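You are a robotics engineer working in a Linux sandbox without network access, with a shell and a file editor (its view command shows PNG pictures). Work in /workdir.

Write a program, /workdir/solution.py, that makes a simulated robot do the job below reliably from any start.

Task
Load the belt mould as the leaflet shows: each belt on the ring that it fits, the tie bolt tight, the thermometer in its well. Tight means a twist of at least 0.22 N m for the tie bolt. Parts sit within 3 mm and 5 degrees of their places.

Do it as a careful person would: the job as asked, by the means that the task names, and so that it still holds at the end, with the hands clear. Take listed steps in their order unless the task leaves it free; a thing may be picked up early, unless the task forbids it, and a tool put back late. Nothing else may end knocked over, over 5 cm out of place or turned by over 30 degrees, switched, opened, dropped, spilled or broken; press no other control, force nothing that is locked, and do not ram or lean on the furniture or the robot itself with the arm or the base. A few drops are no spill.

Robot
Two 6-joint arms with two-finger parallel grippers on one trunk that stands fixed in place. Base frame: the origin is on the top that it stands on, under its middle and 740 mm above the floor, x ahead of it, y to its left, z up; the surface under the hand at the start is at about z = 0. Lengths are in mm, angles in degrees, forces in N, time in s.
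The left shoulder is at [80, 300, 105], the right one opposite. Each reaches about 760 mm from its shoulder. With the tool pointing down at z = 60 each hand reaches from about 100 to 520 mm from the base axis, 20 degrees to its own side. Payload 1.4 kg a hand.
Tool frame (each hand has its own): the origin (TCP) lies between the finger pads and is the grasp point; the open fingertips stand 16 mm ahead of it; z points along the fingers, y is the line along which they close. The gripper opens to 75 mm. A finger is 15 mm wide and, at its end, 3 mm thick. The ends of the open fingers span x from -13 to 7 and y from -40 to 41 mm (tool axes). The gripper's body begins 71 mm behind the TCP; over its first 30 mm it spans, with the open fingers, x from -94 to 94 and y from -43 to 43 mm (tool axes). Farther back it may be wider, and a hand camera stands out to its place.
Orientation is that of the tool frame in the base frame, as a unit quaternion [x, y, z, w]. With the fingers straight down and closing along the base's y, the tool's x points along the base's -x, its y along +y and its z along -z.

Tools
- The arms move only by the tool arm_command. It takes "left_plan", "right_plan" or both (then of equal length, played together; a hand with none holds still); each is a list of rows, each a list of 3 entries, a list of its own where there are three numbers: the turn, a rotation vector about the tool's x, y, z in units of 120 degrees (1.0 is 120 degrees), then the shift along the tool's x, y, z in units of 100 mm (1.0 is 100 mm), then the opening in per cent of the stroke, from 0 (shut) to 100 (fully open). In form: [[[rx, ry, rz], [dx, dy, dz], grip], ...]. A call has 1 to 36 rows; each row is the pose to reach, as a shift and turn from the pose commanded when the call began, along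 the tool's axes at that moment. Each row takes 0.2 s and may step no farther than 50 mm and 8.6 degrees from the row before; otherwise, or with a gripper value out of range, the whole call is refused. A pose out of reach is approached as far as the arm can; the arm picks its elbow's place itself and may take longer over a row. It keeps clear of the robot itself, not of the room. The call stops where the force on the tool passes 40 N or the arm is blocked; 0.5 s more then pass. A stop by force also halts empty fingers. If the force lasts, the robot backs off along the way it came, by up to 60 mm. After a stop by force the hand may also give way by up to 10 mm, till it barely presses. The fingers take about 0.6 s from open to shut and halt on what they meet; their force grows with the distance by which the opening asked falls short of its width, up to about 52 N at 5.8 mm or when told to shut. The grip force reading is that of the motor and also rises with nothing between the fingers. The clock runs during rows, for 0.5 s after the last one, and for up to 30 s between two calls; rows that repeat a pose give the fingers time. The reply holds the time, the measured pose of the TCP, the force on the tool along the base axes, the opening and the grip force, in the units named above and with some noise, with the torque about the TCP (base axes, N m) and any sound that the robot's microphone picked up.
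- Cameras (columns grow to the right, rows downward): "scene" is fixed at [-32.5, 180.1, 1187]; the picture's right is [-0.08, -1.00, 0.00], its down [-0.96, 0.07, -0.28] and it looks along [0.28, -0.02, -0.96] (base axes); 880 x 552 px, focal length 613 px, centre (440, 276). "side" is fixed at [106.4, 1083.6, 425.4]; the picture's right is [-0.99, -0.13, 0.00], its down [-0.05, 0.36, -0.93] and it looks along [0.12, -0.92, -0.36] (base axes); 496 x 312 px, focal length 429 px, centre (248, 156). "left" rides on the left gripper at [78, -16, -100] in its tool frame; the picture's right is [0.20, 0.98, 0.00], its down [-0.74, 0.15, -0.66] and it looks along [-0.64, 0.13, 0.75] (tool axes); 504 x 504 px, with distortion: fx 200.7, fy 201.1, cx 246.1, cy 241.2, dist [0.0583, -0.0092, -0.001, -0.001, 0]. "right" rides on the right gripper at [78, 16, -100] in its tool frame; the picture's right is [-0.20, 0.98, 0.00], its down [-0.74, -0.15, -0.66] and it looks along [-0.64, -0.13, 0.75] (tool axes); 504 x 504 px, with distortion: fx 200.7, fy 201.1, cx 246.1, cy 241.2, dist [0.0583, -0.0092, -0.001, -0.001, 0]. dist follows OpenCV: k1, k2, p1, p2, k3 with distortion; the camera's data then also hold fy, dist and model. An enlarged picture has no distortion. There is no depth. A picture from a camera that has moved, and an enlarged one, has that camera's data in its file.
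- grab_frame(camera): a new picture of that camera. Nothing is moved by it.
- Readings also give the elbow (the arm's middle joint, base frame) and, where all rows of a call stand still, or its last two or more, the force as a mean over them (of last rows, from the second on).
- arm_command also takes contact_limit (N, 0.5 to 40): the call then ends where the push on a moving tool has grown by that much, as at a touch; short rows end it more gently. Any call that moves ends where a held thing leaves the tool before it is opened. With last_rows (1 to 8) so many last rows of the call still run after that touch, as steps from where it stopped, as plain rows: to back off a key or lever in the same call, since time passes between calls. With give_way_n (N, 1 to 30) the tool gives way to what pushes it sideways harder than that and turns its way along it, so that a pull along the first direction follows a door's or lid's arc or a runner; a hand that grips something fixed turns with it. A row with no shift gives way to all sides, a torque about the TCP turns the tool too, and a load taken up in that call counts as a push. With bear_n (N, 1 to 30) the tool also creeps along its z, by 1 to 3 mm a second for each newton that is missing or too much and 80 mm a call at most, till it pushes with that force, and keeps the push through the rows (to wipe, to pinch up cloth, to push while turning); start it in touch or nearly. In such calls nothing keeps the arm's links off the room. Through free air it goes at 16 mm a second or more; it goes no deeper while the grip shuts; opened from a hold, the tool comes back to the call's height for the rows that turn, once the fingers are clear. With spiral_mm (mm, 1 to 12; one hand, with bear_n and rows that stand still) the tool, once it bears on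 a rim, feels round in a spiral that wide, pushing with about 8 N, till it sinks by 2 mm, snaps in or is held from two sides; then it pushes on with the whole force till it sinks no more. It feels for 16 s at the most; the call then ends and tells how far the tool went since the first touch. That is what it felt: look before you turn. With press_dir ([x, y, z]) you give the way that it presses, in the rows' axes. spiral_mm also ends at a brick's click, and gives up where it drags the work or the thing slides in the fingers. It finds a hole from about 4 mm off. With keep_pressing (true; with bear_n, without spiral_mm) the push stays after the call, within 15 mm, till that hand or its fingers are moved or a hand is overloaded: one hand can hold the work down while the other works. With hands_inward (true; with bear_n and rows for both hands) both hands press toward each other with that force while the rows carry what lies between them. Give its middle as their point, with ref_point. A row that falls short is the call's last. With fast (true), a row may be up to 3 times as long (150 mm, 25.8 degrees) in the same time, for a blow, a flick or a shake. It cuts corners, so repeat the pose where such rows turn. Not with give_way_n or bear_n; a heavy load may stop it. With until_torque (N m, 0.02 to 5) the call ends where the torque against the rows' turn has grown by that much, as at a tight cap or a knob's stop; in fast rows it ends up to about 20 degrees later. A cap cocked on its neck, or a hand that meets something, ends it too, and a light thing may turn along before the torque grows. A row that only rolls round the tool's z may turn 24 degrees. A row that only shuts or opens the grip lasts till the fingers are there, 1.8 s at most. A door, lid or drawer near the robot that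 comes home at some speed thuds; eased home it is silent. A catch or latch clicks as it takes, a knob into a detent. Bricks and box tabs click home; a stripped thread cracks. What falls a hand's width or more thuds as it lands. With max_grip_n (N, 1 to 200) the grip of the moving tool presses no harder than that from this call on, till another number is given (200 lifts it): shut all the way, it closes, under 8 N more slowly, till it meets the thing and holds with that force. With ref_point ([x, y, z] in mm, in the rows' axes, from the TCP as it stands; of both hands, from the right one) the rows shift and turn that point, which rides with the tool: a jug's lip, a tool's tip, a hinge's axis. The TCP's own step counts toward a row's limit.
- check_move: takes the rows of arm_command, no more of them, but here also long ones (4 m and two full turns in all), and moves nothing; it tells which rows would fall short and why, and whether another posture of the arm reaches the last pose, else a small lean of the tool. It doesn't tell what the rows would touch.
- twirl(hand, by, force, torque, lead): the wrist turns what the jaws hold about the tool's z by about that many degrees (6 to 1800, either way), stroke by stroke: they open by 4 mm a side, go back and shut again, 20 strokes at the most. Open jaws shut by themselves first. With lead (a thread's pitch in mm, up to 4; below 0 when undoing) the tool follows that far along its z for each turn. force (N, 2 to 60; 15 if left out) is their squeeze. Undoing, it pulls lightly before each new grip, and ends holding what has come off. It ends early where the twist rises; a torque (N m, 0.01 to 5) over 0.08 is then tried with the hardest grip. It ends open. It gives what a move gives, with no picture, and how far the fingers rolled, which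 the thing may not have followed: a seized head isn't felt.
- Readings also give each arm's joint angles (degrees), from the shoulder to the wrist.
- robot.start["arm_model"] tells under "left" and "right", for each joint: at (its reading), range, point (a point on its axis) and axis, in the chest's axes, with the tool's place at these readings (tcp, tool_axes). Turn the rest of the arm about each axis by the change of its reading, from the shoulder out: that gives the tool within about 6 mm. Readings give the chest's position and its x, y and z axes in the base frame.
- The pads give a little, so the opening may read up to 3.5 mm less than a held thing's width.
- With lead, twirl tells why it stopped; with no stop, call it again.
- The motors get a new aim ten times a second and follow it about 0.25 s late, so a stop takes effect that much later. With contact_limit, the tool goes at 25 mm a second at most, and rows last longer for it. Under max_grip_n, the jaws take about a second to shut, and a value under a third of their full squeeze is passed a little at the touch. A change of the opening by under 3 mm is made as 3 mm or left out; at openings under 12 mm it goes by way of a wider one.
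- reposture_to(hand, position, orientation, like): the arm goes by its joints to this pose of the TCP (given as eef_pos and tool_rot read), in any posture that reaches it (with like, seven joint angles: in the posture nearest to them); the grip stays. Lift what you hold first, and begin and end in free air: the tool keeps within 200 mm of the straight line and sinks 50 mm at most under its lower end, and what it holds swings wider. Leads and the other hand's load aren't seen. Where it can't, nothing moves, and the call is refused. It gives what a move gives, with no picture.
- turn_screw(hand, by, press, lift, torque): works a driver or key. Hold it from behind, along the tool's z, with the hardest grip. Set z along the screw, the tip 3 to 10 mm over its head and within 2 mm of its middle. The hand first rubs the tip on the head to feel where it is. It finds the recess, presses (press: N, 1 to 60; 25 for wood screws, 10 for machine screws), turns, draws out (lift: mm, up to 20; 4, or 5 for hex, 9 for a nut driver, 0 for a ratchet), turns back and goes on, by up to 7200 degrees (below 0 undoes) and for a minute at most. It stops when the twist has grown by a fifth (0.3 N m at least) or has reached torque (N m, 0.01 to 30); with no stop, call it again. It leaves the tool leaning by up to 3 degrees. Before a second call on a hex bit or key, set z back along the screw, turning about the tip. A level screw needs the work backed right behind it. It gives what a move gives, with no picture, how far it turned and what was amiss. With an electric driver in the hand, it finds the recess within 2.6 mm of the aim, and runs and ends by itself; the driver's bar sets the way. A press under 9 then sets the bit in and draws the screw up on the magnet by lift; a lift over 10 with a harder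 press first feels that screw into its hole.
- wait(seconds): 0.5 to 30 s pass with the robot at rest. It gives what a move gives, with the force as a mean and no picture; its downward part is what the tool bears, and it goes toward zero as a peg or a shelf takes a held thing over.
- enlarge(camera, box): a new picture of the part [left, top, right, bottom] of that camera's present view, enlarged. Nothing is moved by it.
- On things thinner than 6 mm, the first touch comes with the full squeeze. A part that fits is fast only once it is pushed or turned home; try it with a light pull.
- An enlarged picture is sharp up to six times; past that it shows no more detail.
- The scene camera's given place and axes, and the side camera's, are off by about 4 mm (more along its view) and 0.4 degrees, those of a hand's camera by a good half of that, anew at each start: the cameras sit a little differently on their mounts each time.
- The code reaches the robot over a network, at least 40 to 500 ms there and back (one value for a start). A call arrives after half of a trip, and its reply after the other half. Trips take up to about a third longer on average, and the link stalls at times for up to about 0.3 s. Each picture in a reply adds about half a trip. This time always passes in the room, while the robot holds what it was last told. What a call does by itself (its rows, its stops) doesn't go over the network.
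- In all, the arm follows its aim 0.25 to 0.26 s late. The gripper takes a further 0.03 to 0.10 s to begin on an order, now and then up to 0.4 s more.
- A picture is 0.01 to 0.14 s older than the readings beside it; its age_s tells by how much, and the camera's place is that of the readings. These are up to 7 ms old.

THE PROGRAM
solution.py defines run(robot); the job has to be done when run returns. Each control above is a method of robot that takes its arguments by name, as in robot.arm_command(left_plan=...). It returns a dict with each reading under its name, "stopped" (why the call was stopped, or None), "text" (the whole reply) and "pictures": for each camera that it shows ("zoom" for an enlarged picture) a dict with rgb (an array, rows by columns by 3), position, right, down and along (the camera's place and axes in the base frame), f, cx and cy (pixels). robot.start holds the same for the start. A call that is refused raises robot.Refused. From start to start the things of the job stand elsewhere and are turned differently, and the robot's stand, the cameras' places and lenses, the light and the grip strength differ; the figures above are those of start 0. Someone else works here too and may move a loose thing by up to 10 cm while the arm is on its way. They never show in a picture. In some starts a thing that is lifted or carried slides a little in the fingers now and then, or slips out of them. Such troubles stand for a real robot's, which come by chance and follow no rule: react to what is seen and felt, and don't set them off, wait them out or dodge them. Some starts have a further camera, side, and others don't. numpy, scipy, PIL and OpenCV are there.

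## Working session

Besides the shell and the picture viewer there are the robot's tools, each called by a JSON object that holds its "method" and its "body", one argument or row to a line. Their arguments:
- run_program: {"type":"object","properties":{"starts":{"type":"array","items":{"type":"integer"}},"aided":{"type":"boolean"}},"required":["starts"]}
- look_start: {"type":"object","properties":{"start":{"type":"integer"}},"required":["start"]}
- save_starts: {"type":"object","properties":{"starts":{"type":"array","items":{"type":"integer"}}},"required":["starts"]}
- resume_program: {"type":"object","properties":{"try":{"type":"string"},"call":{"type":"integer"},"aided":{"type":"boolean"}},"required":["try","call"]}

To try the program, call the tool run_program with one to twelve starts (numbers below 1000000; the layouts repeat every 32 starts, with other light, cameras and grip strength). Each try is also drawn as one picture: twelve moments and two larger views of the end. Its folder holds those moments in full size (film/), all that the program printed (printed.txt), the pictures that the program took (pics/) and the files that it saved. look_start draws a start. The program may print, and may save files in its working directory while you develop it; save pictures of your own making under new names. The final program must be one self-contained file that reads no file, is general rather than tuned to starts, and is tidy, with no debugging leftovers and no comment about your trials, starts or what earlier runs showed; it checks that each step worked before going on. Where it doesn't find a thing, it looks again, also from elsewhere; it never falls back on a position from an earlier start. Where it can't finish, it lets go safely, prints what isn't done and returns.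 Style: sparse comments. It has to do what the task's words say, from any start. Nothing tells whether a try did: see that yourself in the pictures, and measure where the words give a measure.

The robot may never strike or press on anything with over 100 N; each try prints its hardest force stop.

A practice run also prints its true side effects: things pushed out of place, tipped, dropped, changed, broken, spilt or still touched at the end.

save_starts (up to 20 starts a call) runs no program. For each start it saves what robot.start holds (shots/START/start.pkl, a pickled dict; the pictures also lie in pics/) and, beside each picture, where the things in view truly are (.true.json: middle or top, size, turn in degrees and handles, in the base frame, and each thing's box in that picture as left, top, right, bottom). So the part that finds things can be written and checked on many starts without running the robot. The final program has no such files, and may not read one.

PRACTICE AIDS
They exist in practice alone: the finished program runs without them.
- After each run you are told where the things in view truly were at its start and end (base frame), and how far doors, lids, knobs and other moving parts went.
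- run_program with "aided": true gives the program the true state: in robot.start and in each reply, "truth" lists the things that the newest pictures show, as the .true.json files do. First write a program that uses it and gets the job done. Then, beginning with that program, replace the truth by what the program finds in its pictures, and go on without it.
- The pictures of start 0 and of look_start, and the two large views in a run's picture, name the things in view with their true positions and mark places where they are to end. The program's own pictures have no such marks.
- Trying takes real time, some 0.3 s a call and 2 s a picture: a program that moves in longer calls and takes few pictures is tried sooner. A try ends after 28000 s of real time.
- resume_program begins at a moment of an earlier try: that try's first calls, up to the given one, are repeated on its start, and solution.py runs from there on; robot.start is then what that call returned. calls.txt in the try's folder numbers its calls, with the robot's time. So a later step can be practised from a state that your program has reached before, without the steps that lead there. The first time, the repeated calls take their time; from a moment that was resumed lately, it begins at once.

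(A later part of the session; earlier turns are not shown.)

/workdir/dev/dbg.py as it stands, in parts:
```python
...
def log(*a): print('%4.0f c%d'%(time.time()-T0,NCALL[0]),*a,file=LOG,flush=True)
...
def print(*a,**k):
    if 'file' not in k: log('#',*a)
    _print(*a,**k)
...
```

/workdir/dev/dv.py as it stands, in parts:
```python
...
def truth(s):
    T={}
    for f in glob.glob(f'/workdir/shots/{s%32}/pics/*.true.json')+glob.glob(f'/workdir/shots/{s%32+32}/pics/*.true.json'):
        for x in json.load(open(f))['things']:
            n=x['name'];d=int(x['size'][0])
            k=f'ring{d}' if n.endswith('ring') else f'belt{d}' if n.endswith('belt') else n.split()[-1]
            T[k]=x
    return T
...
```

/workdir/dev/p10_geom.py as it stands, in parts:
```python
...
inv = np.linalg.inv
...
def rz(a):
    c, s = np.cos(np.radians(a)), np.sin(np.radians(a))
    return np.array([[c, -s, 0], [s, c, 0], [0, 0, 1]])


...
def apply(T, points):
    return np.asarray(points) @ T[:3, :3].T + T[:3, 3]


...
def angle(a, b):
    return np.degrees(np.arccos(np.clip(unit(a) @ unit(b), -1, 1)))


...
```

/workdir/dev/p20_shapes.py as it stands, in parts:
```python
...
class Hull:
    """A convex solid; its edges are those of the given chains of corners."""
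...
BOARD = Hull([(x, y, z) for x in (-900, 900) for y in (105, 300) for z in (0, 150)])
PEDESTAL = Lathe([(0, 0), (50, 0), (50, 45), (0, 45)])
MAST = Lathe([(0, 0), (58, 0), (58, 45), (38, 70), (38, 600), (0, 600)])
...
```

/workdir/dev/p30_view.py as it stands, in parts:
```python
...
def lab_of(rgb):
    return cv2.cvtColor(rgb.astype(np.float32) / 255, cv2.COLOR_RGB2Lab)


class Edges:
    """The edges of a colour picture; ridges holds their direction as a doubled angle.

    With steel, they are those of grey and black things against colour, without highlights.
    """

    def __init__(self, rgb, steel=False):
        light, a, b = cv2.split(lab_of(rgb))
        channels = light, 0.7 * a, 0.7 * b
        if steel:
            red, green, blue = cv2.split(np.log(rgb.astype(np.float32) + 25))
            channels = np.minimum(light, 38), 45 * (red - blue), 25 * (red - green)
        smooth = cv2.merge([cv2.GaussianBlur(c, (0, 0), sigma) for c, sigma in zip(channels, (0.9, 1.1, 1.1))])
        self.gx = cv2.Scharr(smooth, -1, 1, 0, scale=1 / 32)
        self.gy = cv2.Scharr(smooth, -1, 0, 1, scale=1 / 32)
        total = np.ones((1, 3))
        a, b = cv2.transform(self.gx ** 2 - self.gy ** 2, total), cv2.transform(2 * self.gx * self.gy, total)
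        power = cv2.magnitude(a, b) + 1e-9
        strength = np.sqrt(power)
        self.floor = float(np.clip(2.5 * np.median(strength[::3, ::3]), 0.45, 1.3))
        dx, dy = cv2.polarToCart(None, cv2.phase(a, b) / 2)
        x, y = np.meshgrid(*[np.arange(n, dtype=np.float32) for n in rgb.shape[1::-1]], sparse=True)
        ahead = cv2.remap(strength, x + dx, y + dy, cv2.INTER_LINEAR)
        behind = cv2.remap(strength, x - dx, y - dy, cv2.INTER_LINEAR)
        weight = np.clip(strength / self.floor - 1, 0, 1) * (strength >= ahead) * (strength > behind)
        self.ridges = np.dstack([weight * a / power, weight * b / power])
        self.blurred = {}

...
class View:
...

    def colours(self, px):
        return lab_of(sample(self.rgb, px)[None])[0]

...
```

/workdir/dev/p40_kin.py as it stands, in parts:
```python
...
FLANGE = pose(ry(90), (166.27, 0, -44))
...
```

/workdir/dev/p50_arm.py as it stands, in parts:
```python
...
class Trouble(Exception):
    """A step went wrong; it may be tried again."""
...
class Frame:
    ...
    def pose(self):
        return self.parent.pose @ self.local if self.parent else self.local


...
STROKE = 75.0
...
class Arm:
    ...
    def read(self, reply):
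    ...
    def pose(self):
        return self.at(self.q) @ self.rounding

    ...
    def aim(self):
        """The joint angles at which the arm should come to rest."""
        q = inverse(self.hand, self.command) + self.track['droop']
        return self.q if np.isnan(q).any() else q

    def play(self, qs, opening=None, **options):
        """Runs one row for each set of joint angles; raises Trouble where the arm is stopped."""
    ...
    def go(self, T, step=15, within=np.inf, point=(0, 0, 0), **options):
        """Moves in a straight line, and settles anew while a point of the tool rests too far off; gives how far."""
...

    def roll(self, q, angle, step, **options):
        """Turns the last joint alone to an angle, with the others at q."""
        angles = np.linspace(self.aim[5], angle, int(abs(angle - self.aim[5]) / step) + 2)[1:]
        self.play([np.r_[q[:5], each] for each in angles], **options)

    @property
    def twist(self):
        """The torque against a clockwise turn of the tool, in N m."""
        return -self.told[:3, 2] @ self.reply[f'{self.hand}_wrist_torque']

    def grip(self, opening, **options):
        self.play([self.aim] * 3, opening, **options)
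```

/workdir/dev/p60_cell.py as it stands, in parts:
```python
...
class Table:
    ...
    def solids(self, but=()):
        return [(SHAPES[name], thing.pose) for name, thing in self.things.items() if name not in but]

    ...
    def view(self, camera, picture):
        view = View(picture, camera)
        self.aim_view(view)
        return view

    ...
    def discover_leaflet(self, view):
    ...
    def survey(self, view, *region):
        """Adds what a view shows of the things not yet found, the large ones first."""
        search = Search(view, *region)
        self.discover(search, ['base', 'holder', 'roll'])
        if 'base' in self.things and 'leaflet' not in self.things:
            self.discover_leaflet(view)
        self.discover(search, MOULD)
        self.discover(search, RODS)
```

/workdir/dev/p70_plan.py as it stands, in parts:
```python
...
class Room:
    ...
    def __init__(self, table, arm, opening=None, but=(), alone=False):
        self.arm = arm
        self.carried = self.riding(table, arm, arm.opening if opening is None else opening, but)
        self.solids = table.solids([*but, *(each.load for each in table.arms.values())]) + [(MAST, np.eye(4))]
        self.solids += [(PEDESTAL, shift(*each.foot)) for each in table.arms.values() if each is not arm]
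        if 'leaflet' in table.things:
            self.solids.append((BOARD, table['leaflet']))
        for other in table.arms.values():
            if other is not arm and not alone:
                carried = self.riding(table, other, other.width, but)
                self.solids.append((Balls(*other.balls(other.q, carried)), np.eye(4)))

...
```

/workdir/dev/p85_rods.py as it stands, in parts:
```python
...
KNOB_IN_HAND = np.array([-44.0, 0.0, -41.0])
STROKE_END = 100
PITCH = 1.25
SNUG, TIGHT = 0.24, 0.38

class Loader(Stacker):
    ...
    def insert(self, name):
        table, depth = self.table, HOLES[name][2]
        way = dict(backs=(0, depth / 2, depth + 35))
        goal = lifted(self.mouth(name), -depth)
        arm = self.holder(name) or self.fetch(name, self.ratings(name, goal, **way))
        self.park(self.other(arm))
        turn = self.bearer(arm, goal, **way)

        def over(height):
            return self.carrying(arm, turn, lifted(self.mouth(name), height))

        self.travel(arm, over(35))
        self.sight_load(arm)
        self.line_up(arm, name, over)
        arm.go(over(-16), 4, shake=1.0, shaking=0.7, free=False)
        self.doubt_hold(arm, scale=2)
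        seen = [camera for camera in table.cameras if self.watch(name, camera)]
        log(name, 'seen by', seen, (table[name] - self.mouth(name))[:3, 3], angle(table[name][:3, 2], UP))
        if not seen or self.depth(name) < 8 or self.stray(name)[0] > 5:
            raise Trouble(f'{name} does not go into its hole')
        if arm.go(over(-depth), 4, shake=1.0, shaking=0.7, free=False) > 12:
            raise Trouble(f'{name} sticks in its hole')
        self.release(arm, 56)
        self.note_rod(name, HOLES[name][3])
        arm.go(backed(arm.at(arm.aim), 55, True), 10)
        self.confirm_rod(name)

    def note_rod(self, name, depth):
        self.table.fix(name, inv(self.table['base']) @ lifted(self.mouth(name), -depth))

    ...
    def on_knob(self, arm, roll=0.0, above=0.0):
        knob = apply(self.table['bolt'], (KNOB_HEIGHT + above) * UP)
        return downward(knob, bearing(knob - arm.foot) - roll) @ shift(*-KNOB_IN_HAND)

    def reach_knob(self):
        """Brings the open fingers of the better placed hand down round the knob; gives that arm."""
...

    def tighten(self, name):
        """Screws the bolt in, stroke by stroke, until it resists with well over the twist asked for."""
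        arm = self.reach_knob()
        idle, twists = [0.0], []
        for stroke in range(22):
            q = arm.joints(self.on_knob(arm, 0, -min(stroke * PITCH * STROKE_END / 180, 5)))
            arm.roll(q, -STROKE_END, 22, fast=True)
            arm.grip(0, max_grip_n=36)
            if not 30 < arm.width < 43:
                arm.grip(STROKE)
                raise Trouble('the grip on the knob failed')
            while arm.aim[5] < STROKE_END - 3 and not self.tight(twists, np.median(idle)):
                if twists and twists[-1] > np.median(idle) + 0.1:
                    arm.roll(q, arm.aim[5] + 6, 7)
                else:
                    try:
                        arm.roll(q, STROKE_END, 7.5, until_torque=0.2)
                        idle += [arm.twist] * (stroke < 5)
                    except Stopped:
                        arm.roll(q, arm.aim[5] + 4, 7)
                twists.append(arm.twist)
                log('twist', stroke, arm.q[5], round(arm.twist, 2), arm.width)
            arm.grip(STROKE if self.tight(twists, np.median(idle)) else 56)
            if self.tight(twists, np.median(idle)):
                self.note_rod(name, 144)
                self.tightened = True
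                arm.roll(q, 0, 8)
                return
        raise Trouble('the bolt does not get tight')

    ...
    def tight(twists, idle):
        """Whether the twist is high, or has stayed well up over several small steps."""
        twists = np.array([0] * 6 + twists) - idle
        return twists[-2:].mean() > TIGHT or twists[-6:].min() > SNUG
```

```bash
cd /workdir; python - <<'E'
import json,glob,collections
d=collections.defaultdict(dict)
for f in glob.glob('shots/*/pics/*.true.json'):
    s=int(f.split('/')[1])
    for x in json.load(open(f))['things']:
        n=x['name']
        if not any(k in n for k in('ring','uncured','mould','collar','dial','bolt','leaflet')): d[n][s%32]=([round(v) for v in x['centre'][:2]],x['size'],x['yaw'])
for n,v in d.items(): print(n,sorted(v.items()))
E
for s in 33 34 35 37 39; do echo == $s; grep -E ">>|# |TRUE|SOUND|survey|pick|plan" runs/029_start$s/log.txt | grep -vE ">> stack|TRUE" | grep -vE "(plan|pick) (ring|belt|cover|collar)" | cut -c1-170; done
```

```text
medium box of flat belts [(1, ([223, 506], [200.0, 140.0, 100.0], -42.0))]
roll of belting [(10, ([240, -424], [160.0, 156.0, 40.0], 45.0)), (14, ([170, -495], [160.0, 156.0, 40.0], 45.0)), (18, ([520, -230], [160.0, 156.0, 40.0], 90.0)), (27, ([205, -460], [160.0, 156.0, 40.0], 45.0))]
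== 33
   5 c2 >> look_from_above ['base', 'leaflet', 'ring 60', 'belt 60', 'ring 54', 'belt 54', 'ring 48', 'belt 48', 'ring 42', 'belt 42', 'ring 36', 'belt 36', 'cover', 'col
  35 c14 survey scene 9s  missing []
 200 c54 >> lay_aside thermometer
 201 c54 pick thermometer right axis [0.3 0.  1. ] at [ -7.2   0.  -13.3]
 227 c63 >> set_down right [133.4 -14.4  68. ]
 605 c141 >> lay_aside bolt
 606 c141 pick bolt right axis [-0.9  0.   0.4] at [108.1   0.  -40.8]
 641 c150 >> set_down right [239.6 -65.7   3.4]
1413 c296 >> insert bolt
1414 c296 plan bolt 0.0s direct [0.1 0.1] stations 0
1414 c296 pick bolt right axis [-1.   0.  -0.1] at [117.8   0.   20.5]
1567 c335 >> tighten bolt
2145 c444 >> insert thermometer
2146 c444 plan thermometer 0.4s direct [inf 0.5] stations 20
2146 c444 pick thermometer left axis [-0.  0.  1.] at [ -1.5   0.  -14. ]
2221 c460 pick thermometer right axis [-0.9  0.  -0.3] at [56.8  0.  29.2]
2370 c495 >> clear_hands
2381 c497 # The mould is loaded.
== 34
   6 c2 >> look_from_above ['base', 'leaflet', 'ring 60', 'belt 60', 'ring 54', 'belt 54', 'ring 48', 'belt 48', 'ring 42', 'belt 42', 'ring 36', 'belt 36', 'cover', 'col
  40 c14 survey scene 11s  missing ['thermometer']
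  71 c26 survey scene 2s [] missing ['thermometer']
  99 c38 survey scene 2s [] missing ['thermometer']
 126 c50 survey scene 2s [('thermometer', array([ 253., -200.,   34.]))] missing []
 481 c130 >> lay_aside thermometer
 481 c130 pick thermometer right axis [-0.  0.  1.] at [ -1.5   0.  -14. ]
 513 c138 >> set_down right [182.3   1.3  68. ]
1563 c338 >> insert bolt
1564 c338 plan bolt 0.0s direct [0. 0.] stations 0
1564 c338 pick bolt right axis [-1.   0.   0.1] at [118.2   0.   -0.4]
1755 c380 >> tighten bolt
2149 c426 >> insert thermometer
2150 c426 plan thermometer 0.7s direct [0.5 0.1] stations 40
2150 c426 pick thermometer left axis [-0.  0.  1.] at [ -1.5   0.  -14. ]
2196 c436 pick thermometer right axis [-0.8  0.  -0.6] at [46.   0.  47.9]
2383 c477 # insert thermometer: thermometer does not go into its hole
2383 c477 >> recover thermometer does not go into its hole 1
2400 c479 >> insert thermometer
2518 c508 >> clear_hands
2532 c510 # The mould is loaded.
== 35
   6 c2 >> look_from_above ['base', 'leaflet', 'ring 60', 'belt 60', 'ring 54', 'belt 54', 'ring 48', 'belt 48', 'ring 42', 'belt 42', 'ring 36', 'belt 36', 'cover', 'col
  41 c14 survey scene 11s  missing []
 952 c192 survey left 0s [('ring 36', array([183., 349.,  13.]))] missing []
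 952 c192 # stack ring 36: ring 36 was not where it had been seen
 952 c192 >> recover ring 36 was not where it had been seen 1
1366 c267 >> insert bolt
1366 c267 plan bolt 0.1s direct [0. 0.] stations 0
1366 c267 pick bolt right axis [-1.   0.  -0.1] at [117.8   0.   20.5]
1619 c328 >> tighten bolt
2000 c374 >> insert thermometer
2001 c374 plan thermometer 0.4s direct [0.5 0. ] stations 40
2001 c374 pick thermometer left axis [-0.7  0.   0.7] at [14.1  0.  -7.6]
2057 c386 pick thermometer right axis [-0.9  0.  -0.5] at [52.2  0.  39. ]
2283 c429 >> clear_hands
2290 c431 # The mould is loaded.
== 37
   5 c2 >> look_from_above ['base', 'leaflet', 'ring 60', 'belt 60', 'ring 54', 'belt 54', 'ring 48', 'belt 48', 'ring 42', 'belt 42', 'ring 36', 'belt 36', 'cover', 'col
  36 c14 survey scene 10s  missing ['thermometer']
  63 c26 survey scene 3s [('thermometer', array([ 205., -518.,   20.]))] missing []
1332 c278 >> insert bolt
1333 c278 plan bolt 0.1s direct [0. 0.] stations 0
1333 c278 pick bolt right axis [-1.   0.   0.1] at [118.2   0.   -0.4]
1609 c347 >> tighten bolt
2029 c398 >> insert thermometer
2029 c398 plan thermometer 0.0s direct [0.2 0. ] stations 0
2029 c398 pick thermometer right axis [ 0.8  0.  -0.6] at [-49.    0.   47.9]
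2260 c445 >> clear_hands
2270 c447 # The mould is loaded.
== 39
   6 c2 >> look_from_above ['base', 'leaflet', 'ring 60', 'belt 60', 'ring 54', 'belt 54', 'ring 48', 'belt 48', 'ring 42', 'belt 42', 'ring 36', 'belt 36', 'cover', 'col
  34 c14 survey scene 7s  missing []
 586 c140 survey left 0s [('belt 48', array([ 396., -131.,    6.]))] missing []
 586 c140 # stack belt 48: belt 48 was not where it had been seen
 586 c140 >> recover belt 48 was not where it had been seen 1
1189 c265 >> insert bolt
1189 c265 plan bolt 0.1s direct [0.  0.1] stations 0
1189 c265 pick bolt right axis [-1.   0.   0.2] at [114.9   0.  -21. ]
1433 c322 >> tighten bolt
1815 c366 >> insert thermometer
1816 c366 plan thermometer 0.4s direct [0. 0.] stations 40
1816 c366 pick thermometer right axis [-0.  0.  1.] at [ -1.5   0.  -14. ]
1913 c382 pick thermometer left axis [-0.9  0.  -0.5] at [52.2  0.  39. ]
2110 c425 >> clear_hands
2123 c427 # The mould is loaded.
```

View /workdir/runs/029_start33/film.png

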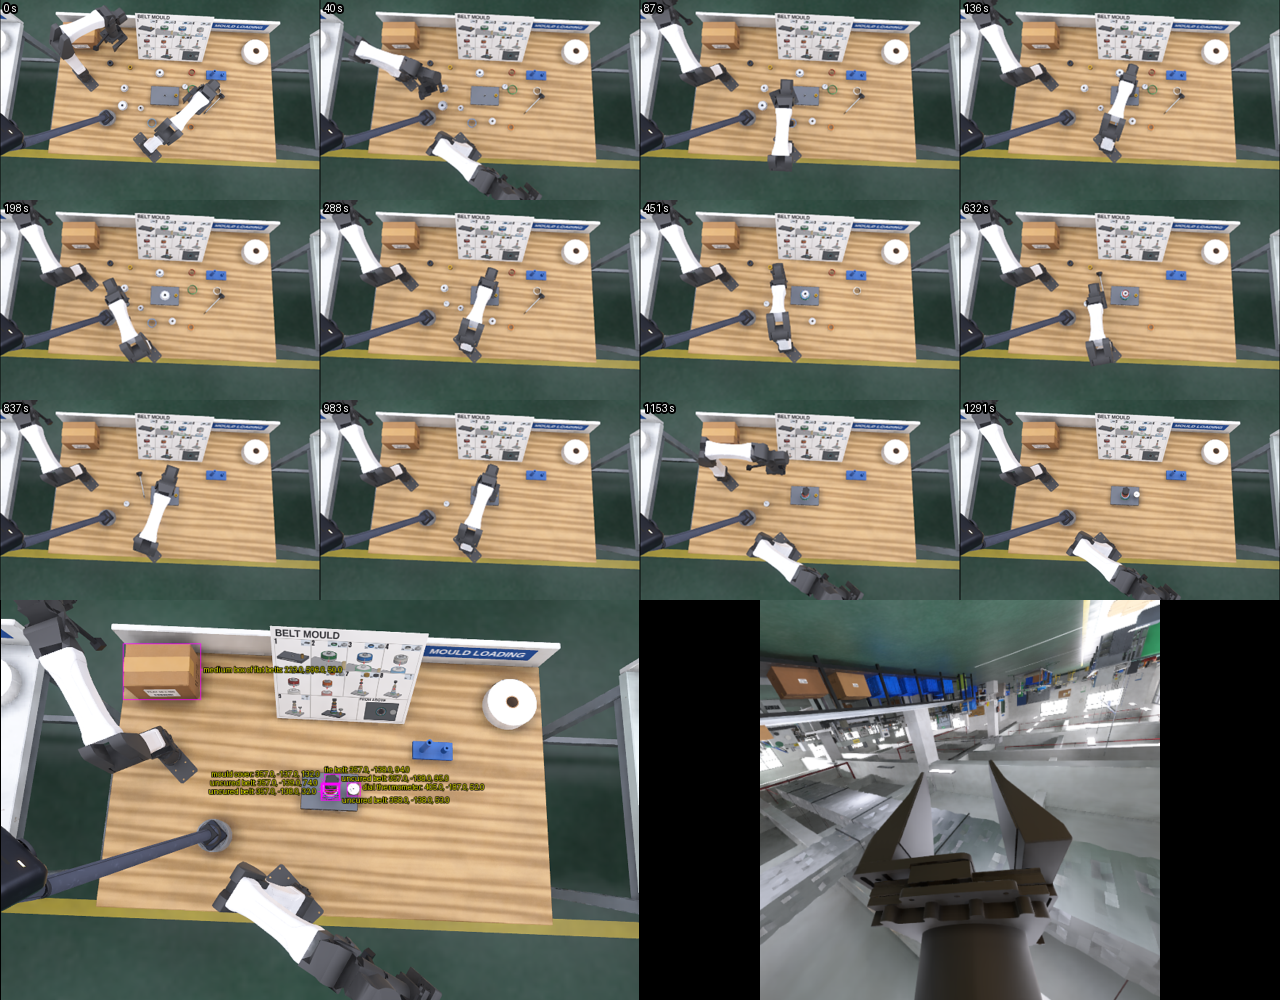

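```bash
cd /workdir && for s in 33 34 35 37 39; do echo == $s; grep twist runs/029_start$s/log.txt | awk '{printf "%s:%d:%s ",$4,$5,$6}END{print $7}'; done; sed -n '/c436 pick/,/c508/p' runs/029_start34/log.txt | grep -E "thermo|TRUE|SOUND|>>" | cut -c1-130 | tail -62
```

```text
== 33
0:99:0.18 1:99:-0.02 2:99:-0.05 3:-65:0.17 3:-59:0.19 3:-53:0.22 3:-46:0.18 3:-41:0.22 3:-34:0.22 3:-28:0.12 3:-22:0.1 3:-17:0.13 3:-10:0.15 3:-4:0.1 3:1:0.06 3:98:0.02 4:-88:0.15 4:-82:0.23 4:-76:0.24 4:-70:0.25 4:-64:0.19 4:-58:0.17 4:-52:0.22 4:-46:0.2 4:-40:0.2 4:-34:0.13 4:-28:0.13 4:-22:0.13 4:-16:0.14 4:-10:0.18 4:-4:0.15 4:1:0.11 4:7:0.13 4:13:0.1 4:19:0.02 4:98:0.0 5:-83:0.1 5:-77:0.22 5:-71:0.2 5:-65:0.2 5:-59:0.21 5:-53:0.14 5:-47:0.2 5:-41:0.15 5:-35:0.16 5:-29:0.06 5:98:0.02 6:-89:0.24 6:-83:0.3 6:-77:0.24 6:-71:0.31 6:-65:0.26 6:-59:0.2 6:-53:0.18 6:-47:0.2 6:-41:0.15 6:-35:0.17 6:-29:0.06 6:98:-0.03 7:-91:0.16 7:-85:0.29 7:-79:0.31 7:-73:0.24 7:-67:0.3 7:-61:0.32 7:-55:0.31 33.8
== 34
0:99:-0.08 1:99:-0.0 2:99:-0.02 3:99:-0.03 4:99:-0.1 5:99:0.01 6:99:0.04 7:-19:0.26 7:-13:0.32 7:-7:0.41 32.4
== 35
0:99:-0.05 1:99:-0.03 2:99:0.01 3:99:-0.01 4:99:0.01 5:99:-0.02 6:99:-0.06 7:-19:0.25 7:-13:0.32 7:-8:0.45 33.2
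== 37
0:99:-0.01 1:99:0.03 2:99:-0.03 3:99:0.06 4:99:0.01 5:99:-0.06 6:99:-0.06 7:-30:0.26 7:-25:0.32 7:-19:0.42 7:-14:0.43 33.8
== 39
0:99:0.1 1:99:0.13 2:99:0.15 3:99:0.07 4:99:0.06 5:99:0.1 6:99:0.1 7:-36:0.18 7:-13:0.32 7:-8:0.62 33.2
2196 c436 pick thermometer right axis [-0.8  0.  -0.6] at [46.   0.  47.9]
2214 c439    see right thermometer OK sup 0.64 sh 0.88 moved [ 0.3 -0.3  1. ] 0.5
2224 c441    see right thermometer OK sup 0.59 sh 0.88 moved [ 0.4 -1.6  0.5] 0.5
2255 c448    see right thermometer OK sup 0.71 sh 0.93 moved [-2.3 -1.9  1.6] 1.0
2278 c450   TRUE dial thermomet 0 [229.   5. 196.] -> [308. -69. 117.] tilt 0
2280 c451    see right thermometer OK sup 0.71 sh 0.93 moved [-1.8 -1.6  0.2] 0.5
2299 c455    see left thermometer no sup 0.39 sh 0.28 moved [1.2 0.2 0.4] 0.1
2299 c455    see left thermometer OK sup 0.57 sh 0.27 moved [-0.   0.1 -0.8] 0.1
2302 c456    see right thermometer OK sup 0.69 sh 0.94 moved [ 0.   0.1 -0. ] 0.2
2306 c458    see scene thermometer OK sup 0.51 sh 0.33 moved [0.5 0.4 0.1] 0.0
2306 c458 thermometer seen by ['left', 'right', 'scene'] 2.2 0.43
2311 c459   TRUE dial thermomet 0 [308. -69. 118.] -> [308. -69.  90.] tilt 1
2328 c463    see left thermometer OK sup 0.64 sh 0.70 moved [ 0.4  0.6 -0.2] 0.4
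2330 c464    see right thermometer OK sup 0.59 sh 0.92 moved [ 0.  -0.1 -0. ] 0.1
2332 c465    see side thermometer OK sup 0.79 sh 0.29 moved [ 1.3  0.5 -0.3] 0.1
2335 c466    see scene thermometer OK sup 0.63 sh 0.35 moved [ 0.1 -0.1  0.1] 0.0
2335 c466 thermometer seen by ['left', 'right', 'side', 'scene'] 1.6 0.16
2343 c468   TRUE dial thermomet 0 [308. -70.  91.] -> [306. -67.  89.] tilt 1
2348 c470    see right thermometer OK sup 0.61 sh 0.92 moved [-0.1 -0.1 -0. ] 0.1
2350 c471    see side thermometer OK sup 0.53 sh 0.46 moved [0.2 0.1 0. ] 0.0
2352 c472    see scene thermometer OK sup 0.60 sh 0.35 moved [ 0.1 -0.1  0.1] 0.0
2352 c472 thermometer seen by ['right', 'side', 'scene'] 0.3 0.17
2367 c473   TRUE dial thermomet 0 [306. -67.  89.] -> [315. -65.  76.] tilt 4
2374 c475    see right thermometer OK sup 0.66 sh 0.88 moved [2.  1.2 1. ] 3.7
2378 c476    see side thermometer OK sup 0.63 sh 0.27 moved [-1.1 -0.7  0.1] 0.3
2383 c477    see scene thermometer OK sup 0.70 sh 0.38 moved [0.8 0.8 0.1] 0.3
2383 c477 thermometer seen by ['right', 'side', 'scene'] [11.8  5.6 -5.7] 4.8001850290281505
2383 c477 # insert thermometer: thermometer does not go into its hole
2383 c477 >> recover thermometer does not go into its hole 1
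2400 c479   TRUE dial thermomet 0 [315. -65.  76.] -> [315. -66. 105.] tilt 3
2400 c479 >> insert thermometer
2415 c481   TRUE dial thermomet 0 [315. -66. 105.] -> [305. -69. 117.] tilt 1
2417 c482    see right thermometer OK sup 0.80 sh 0.91 moved [-2.8 -1.8  0.2] 0.6
2435 c486    see left thermometer OK sup 0.48 sh 0.25 moved [ 2.   0.4 -0.6] 0.1
2437 c487    see right thermometer OK sup 0.72 sh 0.90 moved [-0.4 -0.2  0.1] 0.2
2443 c489    see scene thermometer OK sup 0.52 sh 0.33 moved [0.2 0.1 0. ] 0.0
2443 c489 thermometer seen by ['left', 'right', 'scene'] 0.7 0.3
2447 c490   TRUE dial thermomet 0 [305. -69. 117.] -> [307. -68.  91.] tilt 1
2451 c491   TRUE dial thermomet 0 [307. -68.  91.] -> [304. -70.  88.] tilt 1
2471 c495    see left thermometer OK sup 0.53 sh 0.69 moved [ 0.7  0.9 -0.5] 0.2
2474 c496    see right thermometer OK sup 0.65 sh 0.90 moved [-0.3 -0.1  0.1] 0.3
2476 c497    see side thermometer OK sup 0.60 sh 0.47 moved [-0.9 -0.4 -0.1] 0.1
2478 c498    see scene thermometer OK sup 0.61 sh 0.33 moved [-0.1 -0.2  0. ] 0.0
2478 c498 thermometer seen by ['left', 'right', 'side', 'scene'] 0.7 0.14
2487 c499   TRUE dial thermomet 0 [305. -68.  90.] -> [306. -68.  68.] tilt 1
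2490 c500    see left thermometer OK sup 0.46 sh 0.63 moved [ 0.5  0.3 -0.5] 2.1
2493 c501    see right thermometer OK sup 0.59 sh 0.86 moved [ 0.2 -0.1 -0.6] 0.2
2495 c502    see side thermometer OK sup 0.48 sh 0.37 moved [-0.4 -0.2 -0.2] 0.0
2498 c503    see scene thermometer OK sup 0.52 sh 0.36 moved [-0.1  0.4 -0.1] 0.1
2498 c503 thermometer seen by ['left', 'right', 'side', 'scene'] [  2.4   1.3 -14.4] 1.9254246926174388
2507 c504   TRUE dial thermomet 0 [306. -68.  68.] -> [306. -68.  60.] tilt 2
2508 c505   TRUE dial thermomet 0 [306. -68.  60.] -> [306. -67.  52.] tilt 3
```

```bash
cd /workdir && python - <<'E'
def sub(f,a,b,n=1):
    s=open(f).read();assert s.count(a)>=1,(f,a);open(f,'w').write(s.replace(a,b) if n==0 else s.replace(a,b,n))
f='dev/p50_arm.py'
sub(f,'''    def roll(self, q, angle, step, **options):
        """Turns the last joint alone to an angle, with the others at q."""
        angles = np.linspace(self.aim[5], angle, int(abs(angle - self.aim[5]) / step) + 2)[1:]
        self.play([np.r_[q[:5], each] for each in angles], **options)

    @property
    def twist(self):
        """The torque against a clockwise turn of the tool, in N m."""
        return -self.told[:3, 2] @ self.reply[f'{self.hand}_wrist_torque']
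''','''    def roll(self, angle, step, **options):
        """Turns the last joint alone to an angle, and rests there."""
        q = self.aim
        angles = np.linspace(q[5], angle, int(abs(angle - q[5]) / step) + 2)
        self.play([np.r_[q[:5], each] for each in [*angles[1:], angle, angle, angle]], **options)

    @property
    def twist(self):
        """The torque against a clockwise turn of the last joint, in N m."""
        force = self.reply.get(f'{self.hand}_mean force', self.reply[f'{self.hand}_force'])
        lever = -FLANGE[2, 3] / 1000 * self.told[:3, 0]
        return -self.told[:3, 2] @ (self.reply[f'{self.hand}_wrist_torque'] + np.cross(lever, force))
''')
f='dev/p85_rods.py'
s=open(f).read()
i=s.index("    def tighten(self")
s=s[:i]+'''    def stroke(self, arm, idle):
        """Turns the held knob, in small steps once it resists; tells whether it has got tight."""
        twists = np.zeros(6)
        while arm.aim[5] < STROKE_END - 3:
            if twists[-1] > 0.12:
                arm.roll(arm.aim[5] + 6, 7)
            else:
                try:
                    arm.roll(STROKE_END, 7.5, until_torque=0.22)
                except Stopped:
                    arm.roll(arm.aim[5] + 5, 7)
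            twists = np.r_[twists[1:], arm.twist - idle]
            log('twist', 0, arm.q[5], round(arm.twist, 2), arm.width, 'lag', round(arm.aim[5] - arm.q[5], 1), 'tcp', round(-arm.told[:3, 2] @ arm.reply[f'{arm.hand}_wrist_torque'], 2), arm.reply.get(arm.hand + '_mean force'))
            if twists[-2:].mean() > TIGHT or twists.min() > SNUG:
                return True
        return False

    def tighten(self, name):
        """Screws the bolt in, stroke by stroke, until it resists with well over the twist asked for."""
        arm, idle = self.reach_knob(), []
        for stroke in range(20):
            arm.roll(-STROKE_END, 22, fast=True)
            idle.append(-arm.twist)
            log('idle', round(idle[-1], 2), 'lag', round(arm.aim[5] - arm.q[5], 1))
            sunk = min(stroke * PITCH * STROKE_END / 180, 5)
            arm.go(self.on_knob(arm, -STROKE_END, -sunk), 6, 1.3, KNOB_IN_HAND, shake=1.3)
            arm.grip(0, max_grip_n=36)
            held = 30 < arm.width < 43
            self.tightened = held and self.stroke(arm, np.clip(np.mean(idle), 0, 0.15))
            arm.grip(62)
            if not held:
                raise Trouble('the grip on the knob failed')
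            if self.tightened:
                self.note_rod(name, 144)
                arm.roll(0, 8, opening=STROKE)
                return
        raise Trouble('the bolt does not get tight')
'''
s=s.replace("SNUG, TIGHT = 0.24, 0.38","SNUG, TIGHT = 0.28, 0.38").replace("arm.go(over(-16), 4, shake=1.0, shaking=0.7, free=False)","arm.go(over(-16), 2, shake=1.0, shaking=0.8, free=False)")
open(f,'w').write(s)
E
cat > dev/t23.py <<'E'
from dv import *
for s in range(32):
    t=truth(s)
    if 'base' not in t: print(s,'no base');continue
    B=pose(rz(t['base']['yaw']),t['base']['centre'])
    P={k:apply(inv(B),v['centre'])[:2].round() for k,v in t.items()}
    parts={k:p for k,p in P.items() if k[:4] in('ring','belt','cove','coll','bolt','ther') and k!='belts' and k!='belting'}
    A=np.array(list(parts.values()))
    print(s,len(parts),A.min(0),A.max(0),{k:p for k,p in P.items() if k not in parts and k!='base'})
E
cd dev; python t23.py | sed 's/array//g'
```

```text
0 14 [-423. -154.] [483. 301.] {'holder': ([330., 150.])}
1 14 [-364. -191.] [335. 202.] {'belts': ([-550.,  361.])}
2 14 [-383. -198.] [371. 243.] {'holder': ([330., 150.])}
3 14 [-438. -145.] [421. 155.] {'holder': ([330., 150.])}
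4 14 [-332. -145.] [509. 377.] {'holder': ([330., 150.])}
5 14 [-328. -160.] [553. 196.] {'holder': ([347., 176.])}
6 14 [-371. -157.] [386. 199.] {'holder': ([307.,  67.])}
7 14 [-433. -180.] [560. 180.] {'holder': ([329., 209.])}
8 14 [-395. -175.] [515. 169.] {'holder': ([330., 150.])}
9 no base
10 14 [-417. -189.] [477. 289.] {'belting': ([581., 315.])}
11 14 [-383. -116.] [461. 283.] {'holder': ([336., 151.])}
12 14 [-353. -220.] [493. 300.] {'holder': ([330., 150.])}
13 no base
14 no base
15 14 [-498. -122.] [480. 324.] {'holder': ([249., 130.])}
16 14 [-389. -215.] [498. 222.] {'holder': ([277., 137.])}
17 14 [-395. -192.] [361. 144.] {'holder': ([330., 150.])}
18 no base
19 14 [-395. -162.] [387. 283.] {'holder': ([330., 150.])}
20 14 [-425. -212.] [515. 214.] {'holder': ([330., 150.])}
21 14 [-444. -141.] [515. 200.] {'holder': ([330., 150.])}
22 13 [-389. -177.] [471. 230.] {'holder': ([326.,  59.]), 'leaflet': ([-11., 317.])}
23 14 [-402. -178.] [436. 251.] {'holder': ([312.,  60.])}
24 14 [-327. -137.] [371. 245.] {'holder': ([330., 150.])}
25 14 [-342. -175.] [380. 328.] {'holder': ([330., 151.])}
26 no base
27 14 [-332. -221.] [385. 158.] {'belting': ([580., 315.])}
28 14 [-401. -108.] [471. 266.] {'holder': ([330., 150.])}
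29 14 [-358. -210.] [428. 234.] {'holder': ([330., 150.])}
30 14 [-435. -161.] [470. 162.] {'holder': ([325., 111.])}
31 14 [-448. -166.] [497. 161.] {'holder': ([322., 194.])}
```

```bash
cd /workdir && python - <<'E'
def sub(f,a,b,n=1):
    s=open(f).read();assert s.count(a)>=1,(f,a);open(f,'w').write(s.replace(a,b) if n==0 else s.replace(a,b,n))
f='dev/p30_view.py'
s=open(f).read()
i=s.index('class Edges:');j=s.index("        power = cv2.magnitude")
s=s[:i]+'''def contrasts(rgb, steel):
    """Smooth channels to seek edges in; with steel, those that set grey and black off against colour."""
    light, a, b = cv2.split(lab_of(rgb))
    if steel:
        red, green, blue = [np.log(c + np.float32(25)) for c in cv2.split(rgb)]
        light, a, b = np.minimum(light, 38), 45 * (red - blue), 25 * (red - green)
    else:
        a, b = 0.7 * a, 0.7 * b
    return [cv2.GaussianBlur(c, (0, 0), sigma) for c, sigma in ((light, 0.9), (a, 1.1), (b, 1.1))]


def gradients(channels):
    return [cv2.merge([cv2.Scharr(c, -1, *way, scale=1 / 32) for c in channels]) for way in ((1, 0), (0, 1))]


class Edges:
    """The edges of a colour picture; ridges holds their direction as a doubled angle."""

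    def __init__(self, rgb, steel=False):
        self.gx, self.gy = gx, gy = gradients(contrasts(rgb, steel))
        a = sum(gx[..., i] ** 2 - gy[..., i] ** 2 for i in range(3))
        b = sum(2 * gx[..., i] * gy[..., i] for i in range(3))
'''+s[j:]
s=s.replace('''    def colours(self, px):''','''    def halved(self):
        half = copy(self)
        half.size, half.f, half.c, half.traced = self.size // 2, self.f / 2, self.c / 2 - 0.25, {}
        half.rgb = cv2.resize(self.rgb[:2 * half.size[1], :2 * half.size[0]], tuple(half.size), interpolation=cv2.INTER_AREA)
        return half

    def colours(self, px):''')
s=s.replace("> 3e6:","> 2e6:")
open(f,'w').write(s)
sub('dev/p60_cell.py',"self.discover_leaflet(view)","self.discover_leaflet(view.halved())")
sub('dev/p20_shapes.py',"PEDESTAL =","BOXES = Hull([(x, y, z) for x in (-750, -400) for y in (-75, 110) for z in (0, 105)])\nPEDESTAL =")
sub('dev/p70_plan.py',"self.solids.append((BOARD, table['leaflet']))","self.solids += [(BOARD, table['leaflet']), (BOXES, table['leaflet'])]")
E
cd dev; python t24.py; cat t20.py | head -30
```

```text
import ['98760', '95235', '47012'] peak 103764 cpu 0.5
load ['122208', '118683', '69088'] peak 134620 cpu 0.5
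stitched ['130232', '126707', '74440'] peak 151640 cpu 1.5
search ['216948', '213423', '157440'] peak 306484 cpu 2.1
base ['221892', '218367', '161416'] peak 306484 cpu 3.1
leaflet ['313744', '310219', '253268'] peak 313552 cpu 3.9
mould ['215368', '211843', '154828'] peak 313552 cpu 7.3
rods ['218500', '214975', '157960'] peak 313552 cpu 10.0
end ['170740', '167215', '110200'] peak 313552 cpu 10.0
14 [ -4.03 348.58   2.1 ]
exec(open('dev/dv.py').read())
import resource
def tk(n): return n.replace(' ','').replace('roll','belting')
ims=[]
_c=Search.candidates
def cand(self,name,allowed):
    r=list(_c(self,name,allowed))
    if 0: print('   ',name,[(round(m,2),int(norm((T[:3,3]-tr[name]['centre'])[:2]))) for m,_,T in r])
    return r
Search.candidates=cand
class R: pass
for s in map(int,sys.argv[1:]):
    L=pickle.load(open(f'runs/009_start{s}/log.pkl','rb'));tr=truth(s)
    r=R();r.start=L[0][1];tb=Table(r)
    for S in [l for l in L if l[0]=='scene']:
        t=time.time()
        for a,q in zip(tb.arms.values(),S[3]): a.q=q;a.told=forward(a.hand,q);a.rounding=np.eye(4)
        v=tb.view('scene',stitched(S[1],S[2],2.4));tb.survey(v)
        bad=[(n,int(norm((tb.middle(n)-tr[tk(n)]['centre'])[:2]))) for n in tb.things if tk(n) in tr]
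        print(s,'%.1f'%(time.time()-t),'missing',tb.missing(),[n for n in('holder','roll') if n not in tb.things],'off',[b for b in bad if b[1]>15])
    v.screens=[]
    if 'leaflet' in tb.things: ims.append(crop(v,LEAFLET,tb['leaflet'],250,str(s),True,1.1))
    del v
print(resource.getrusage(0).ru_maxrss/1e3)
tile(ims,4)
```

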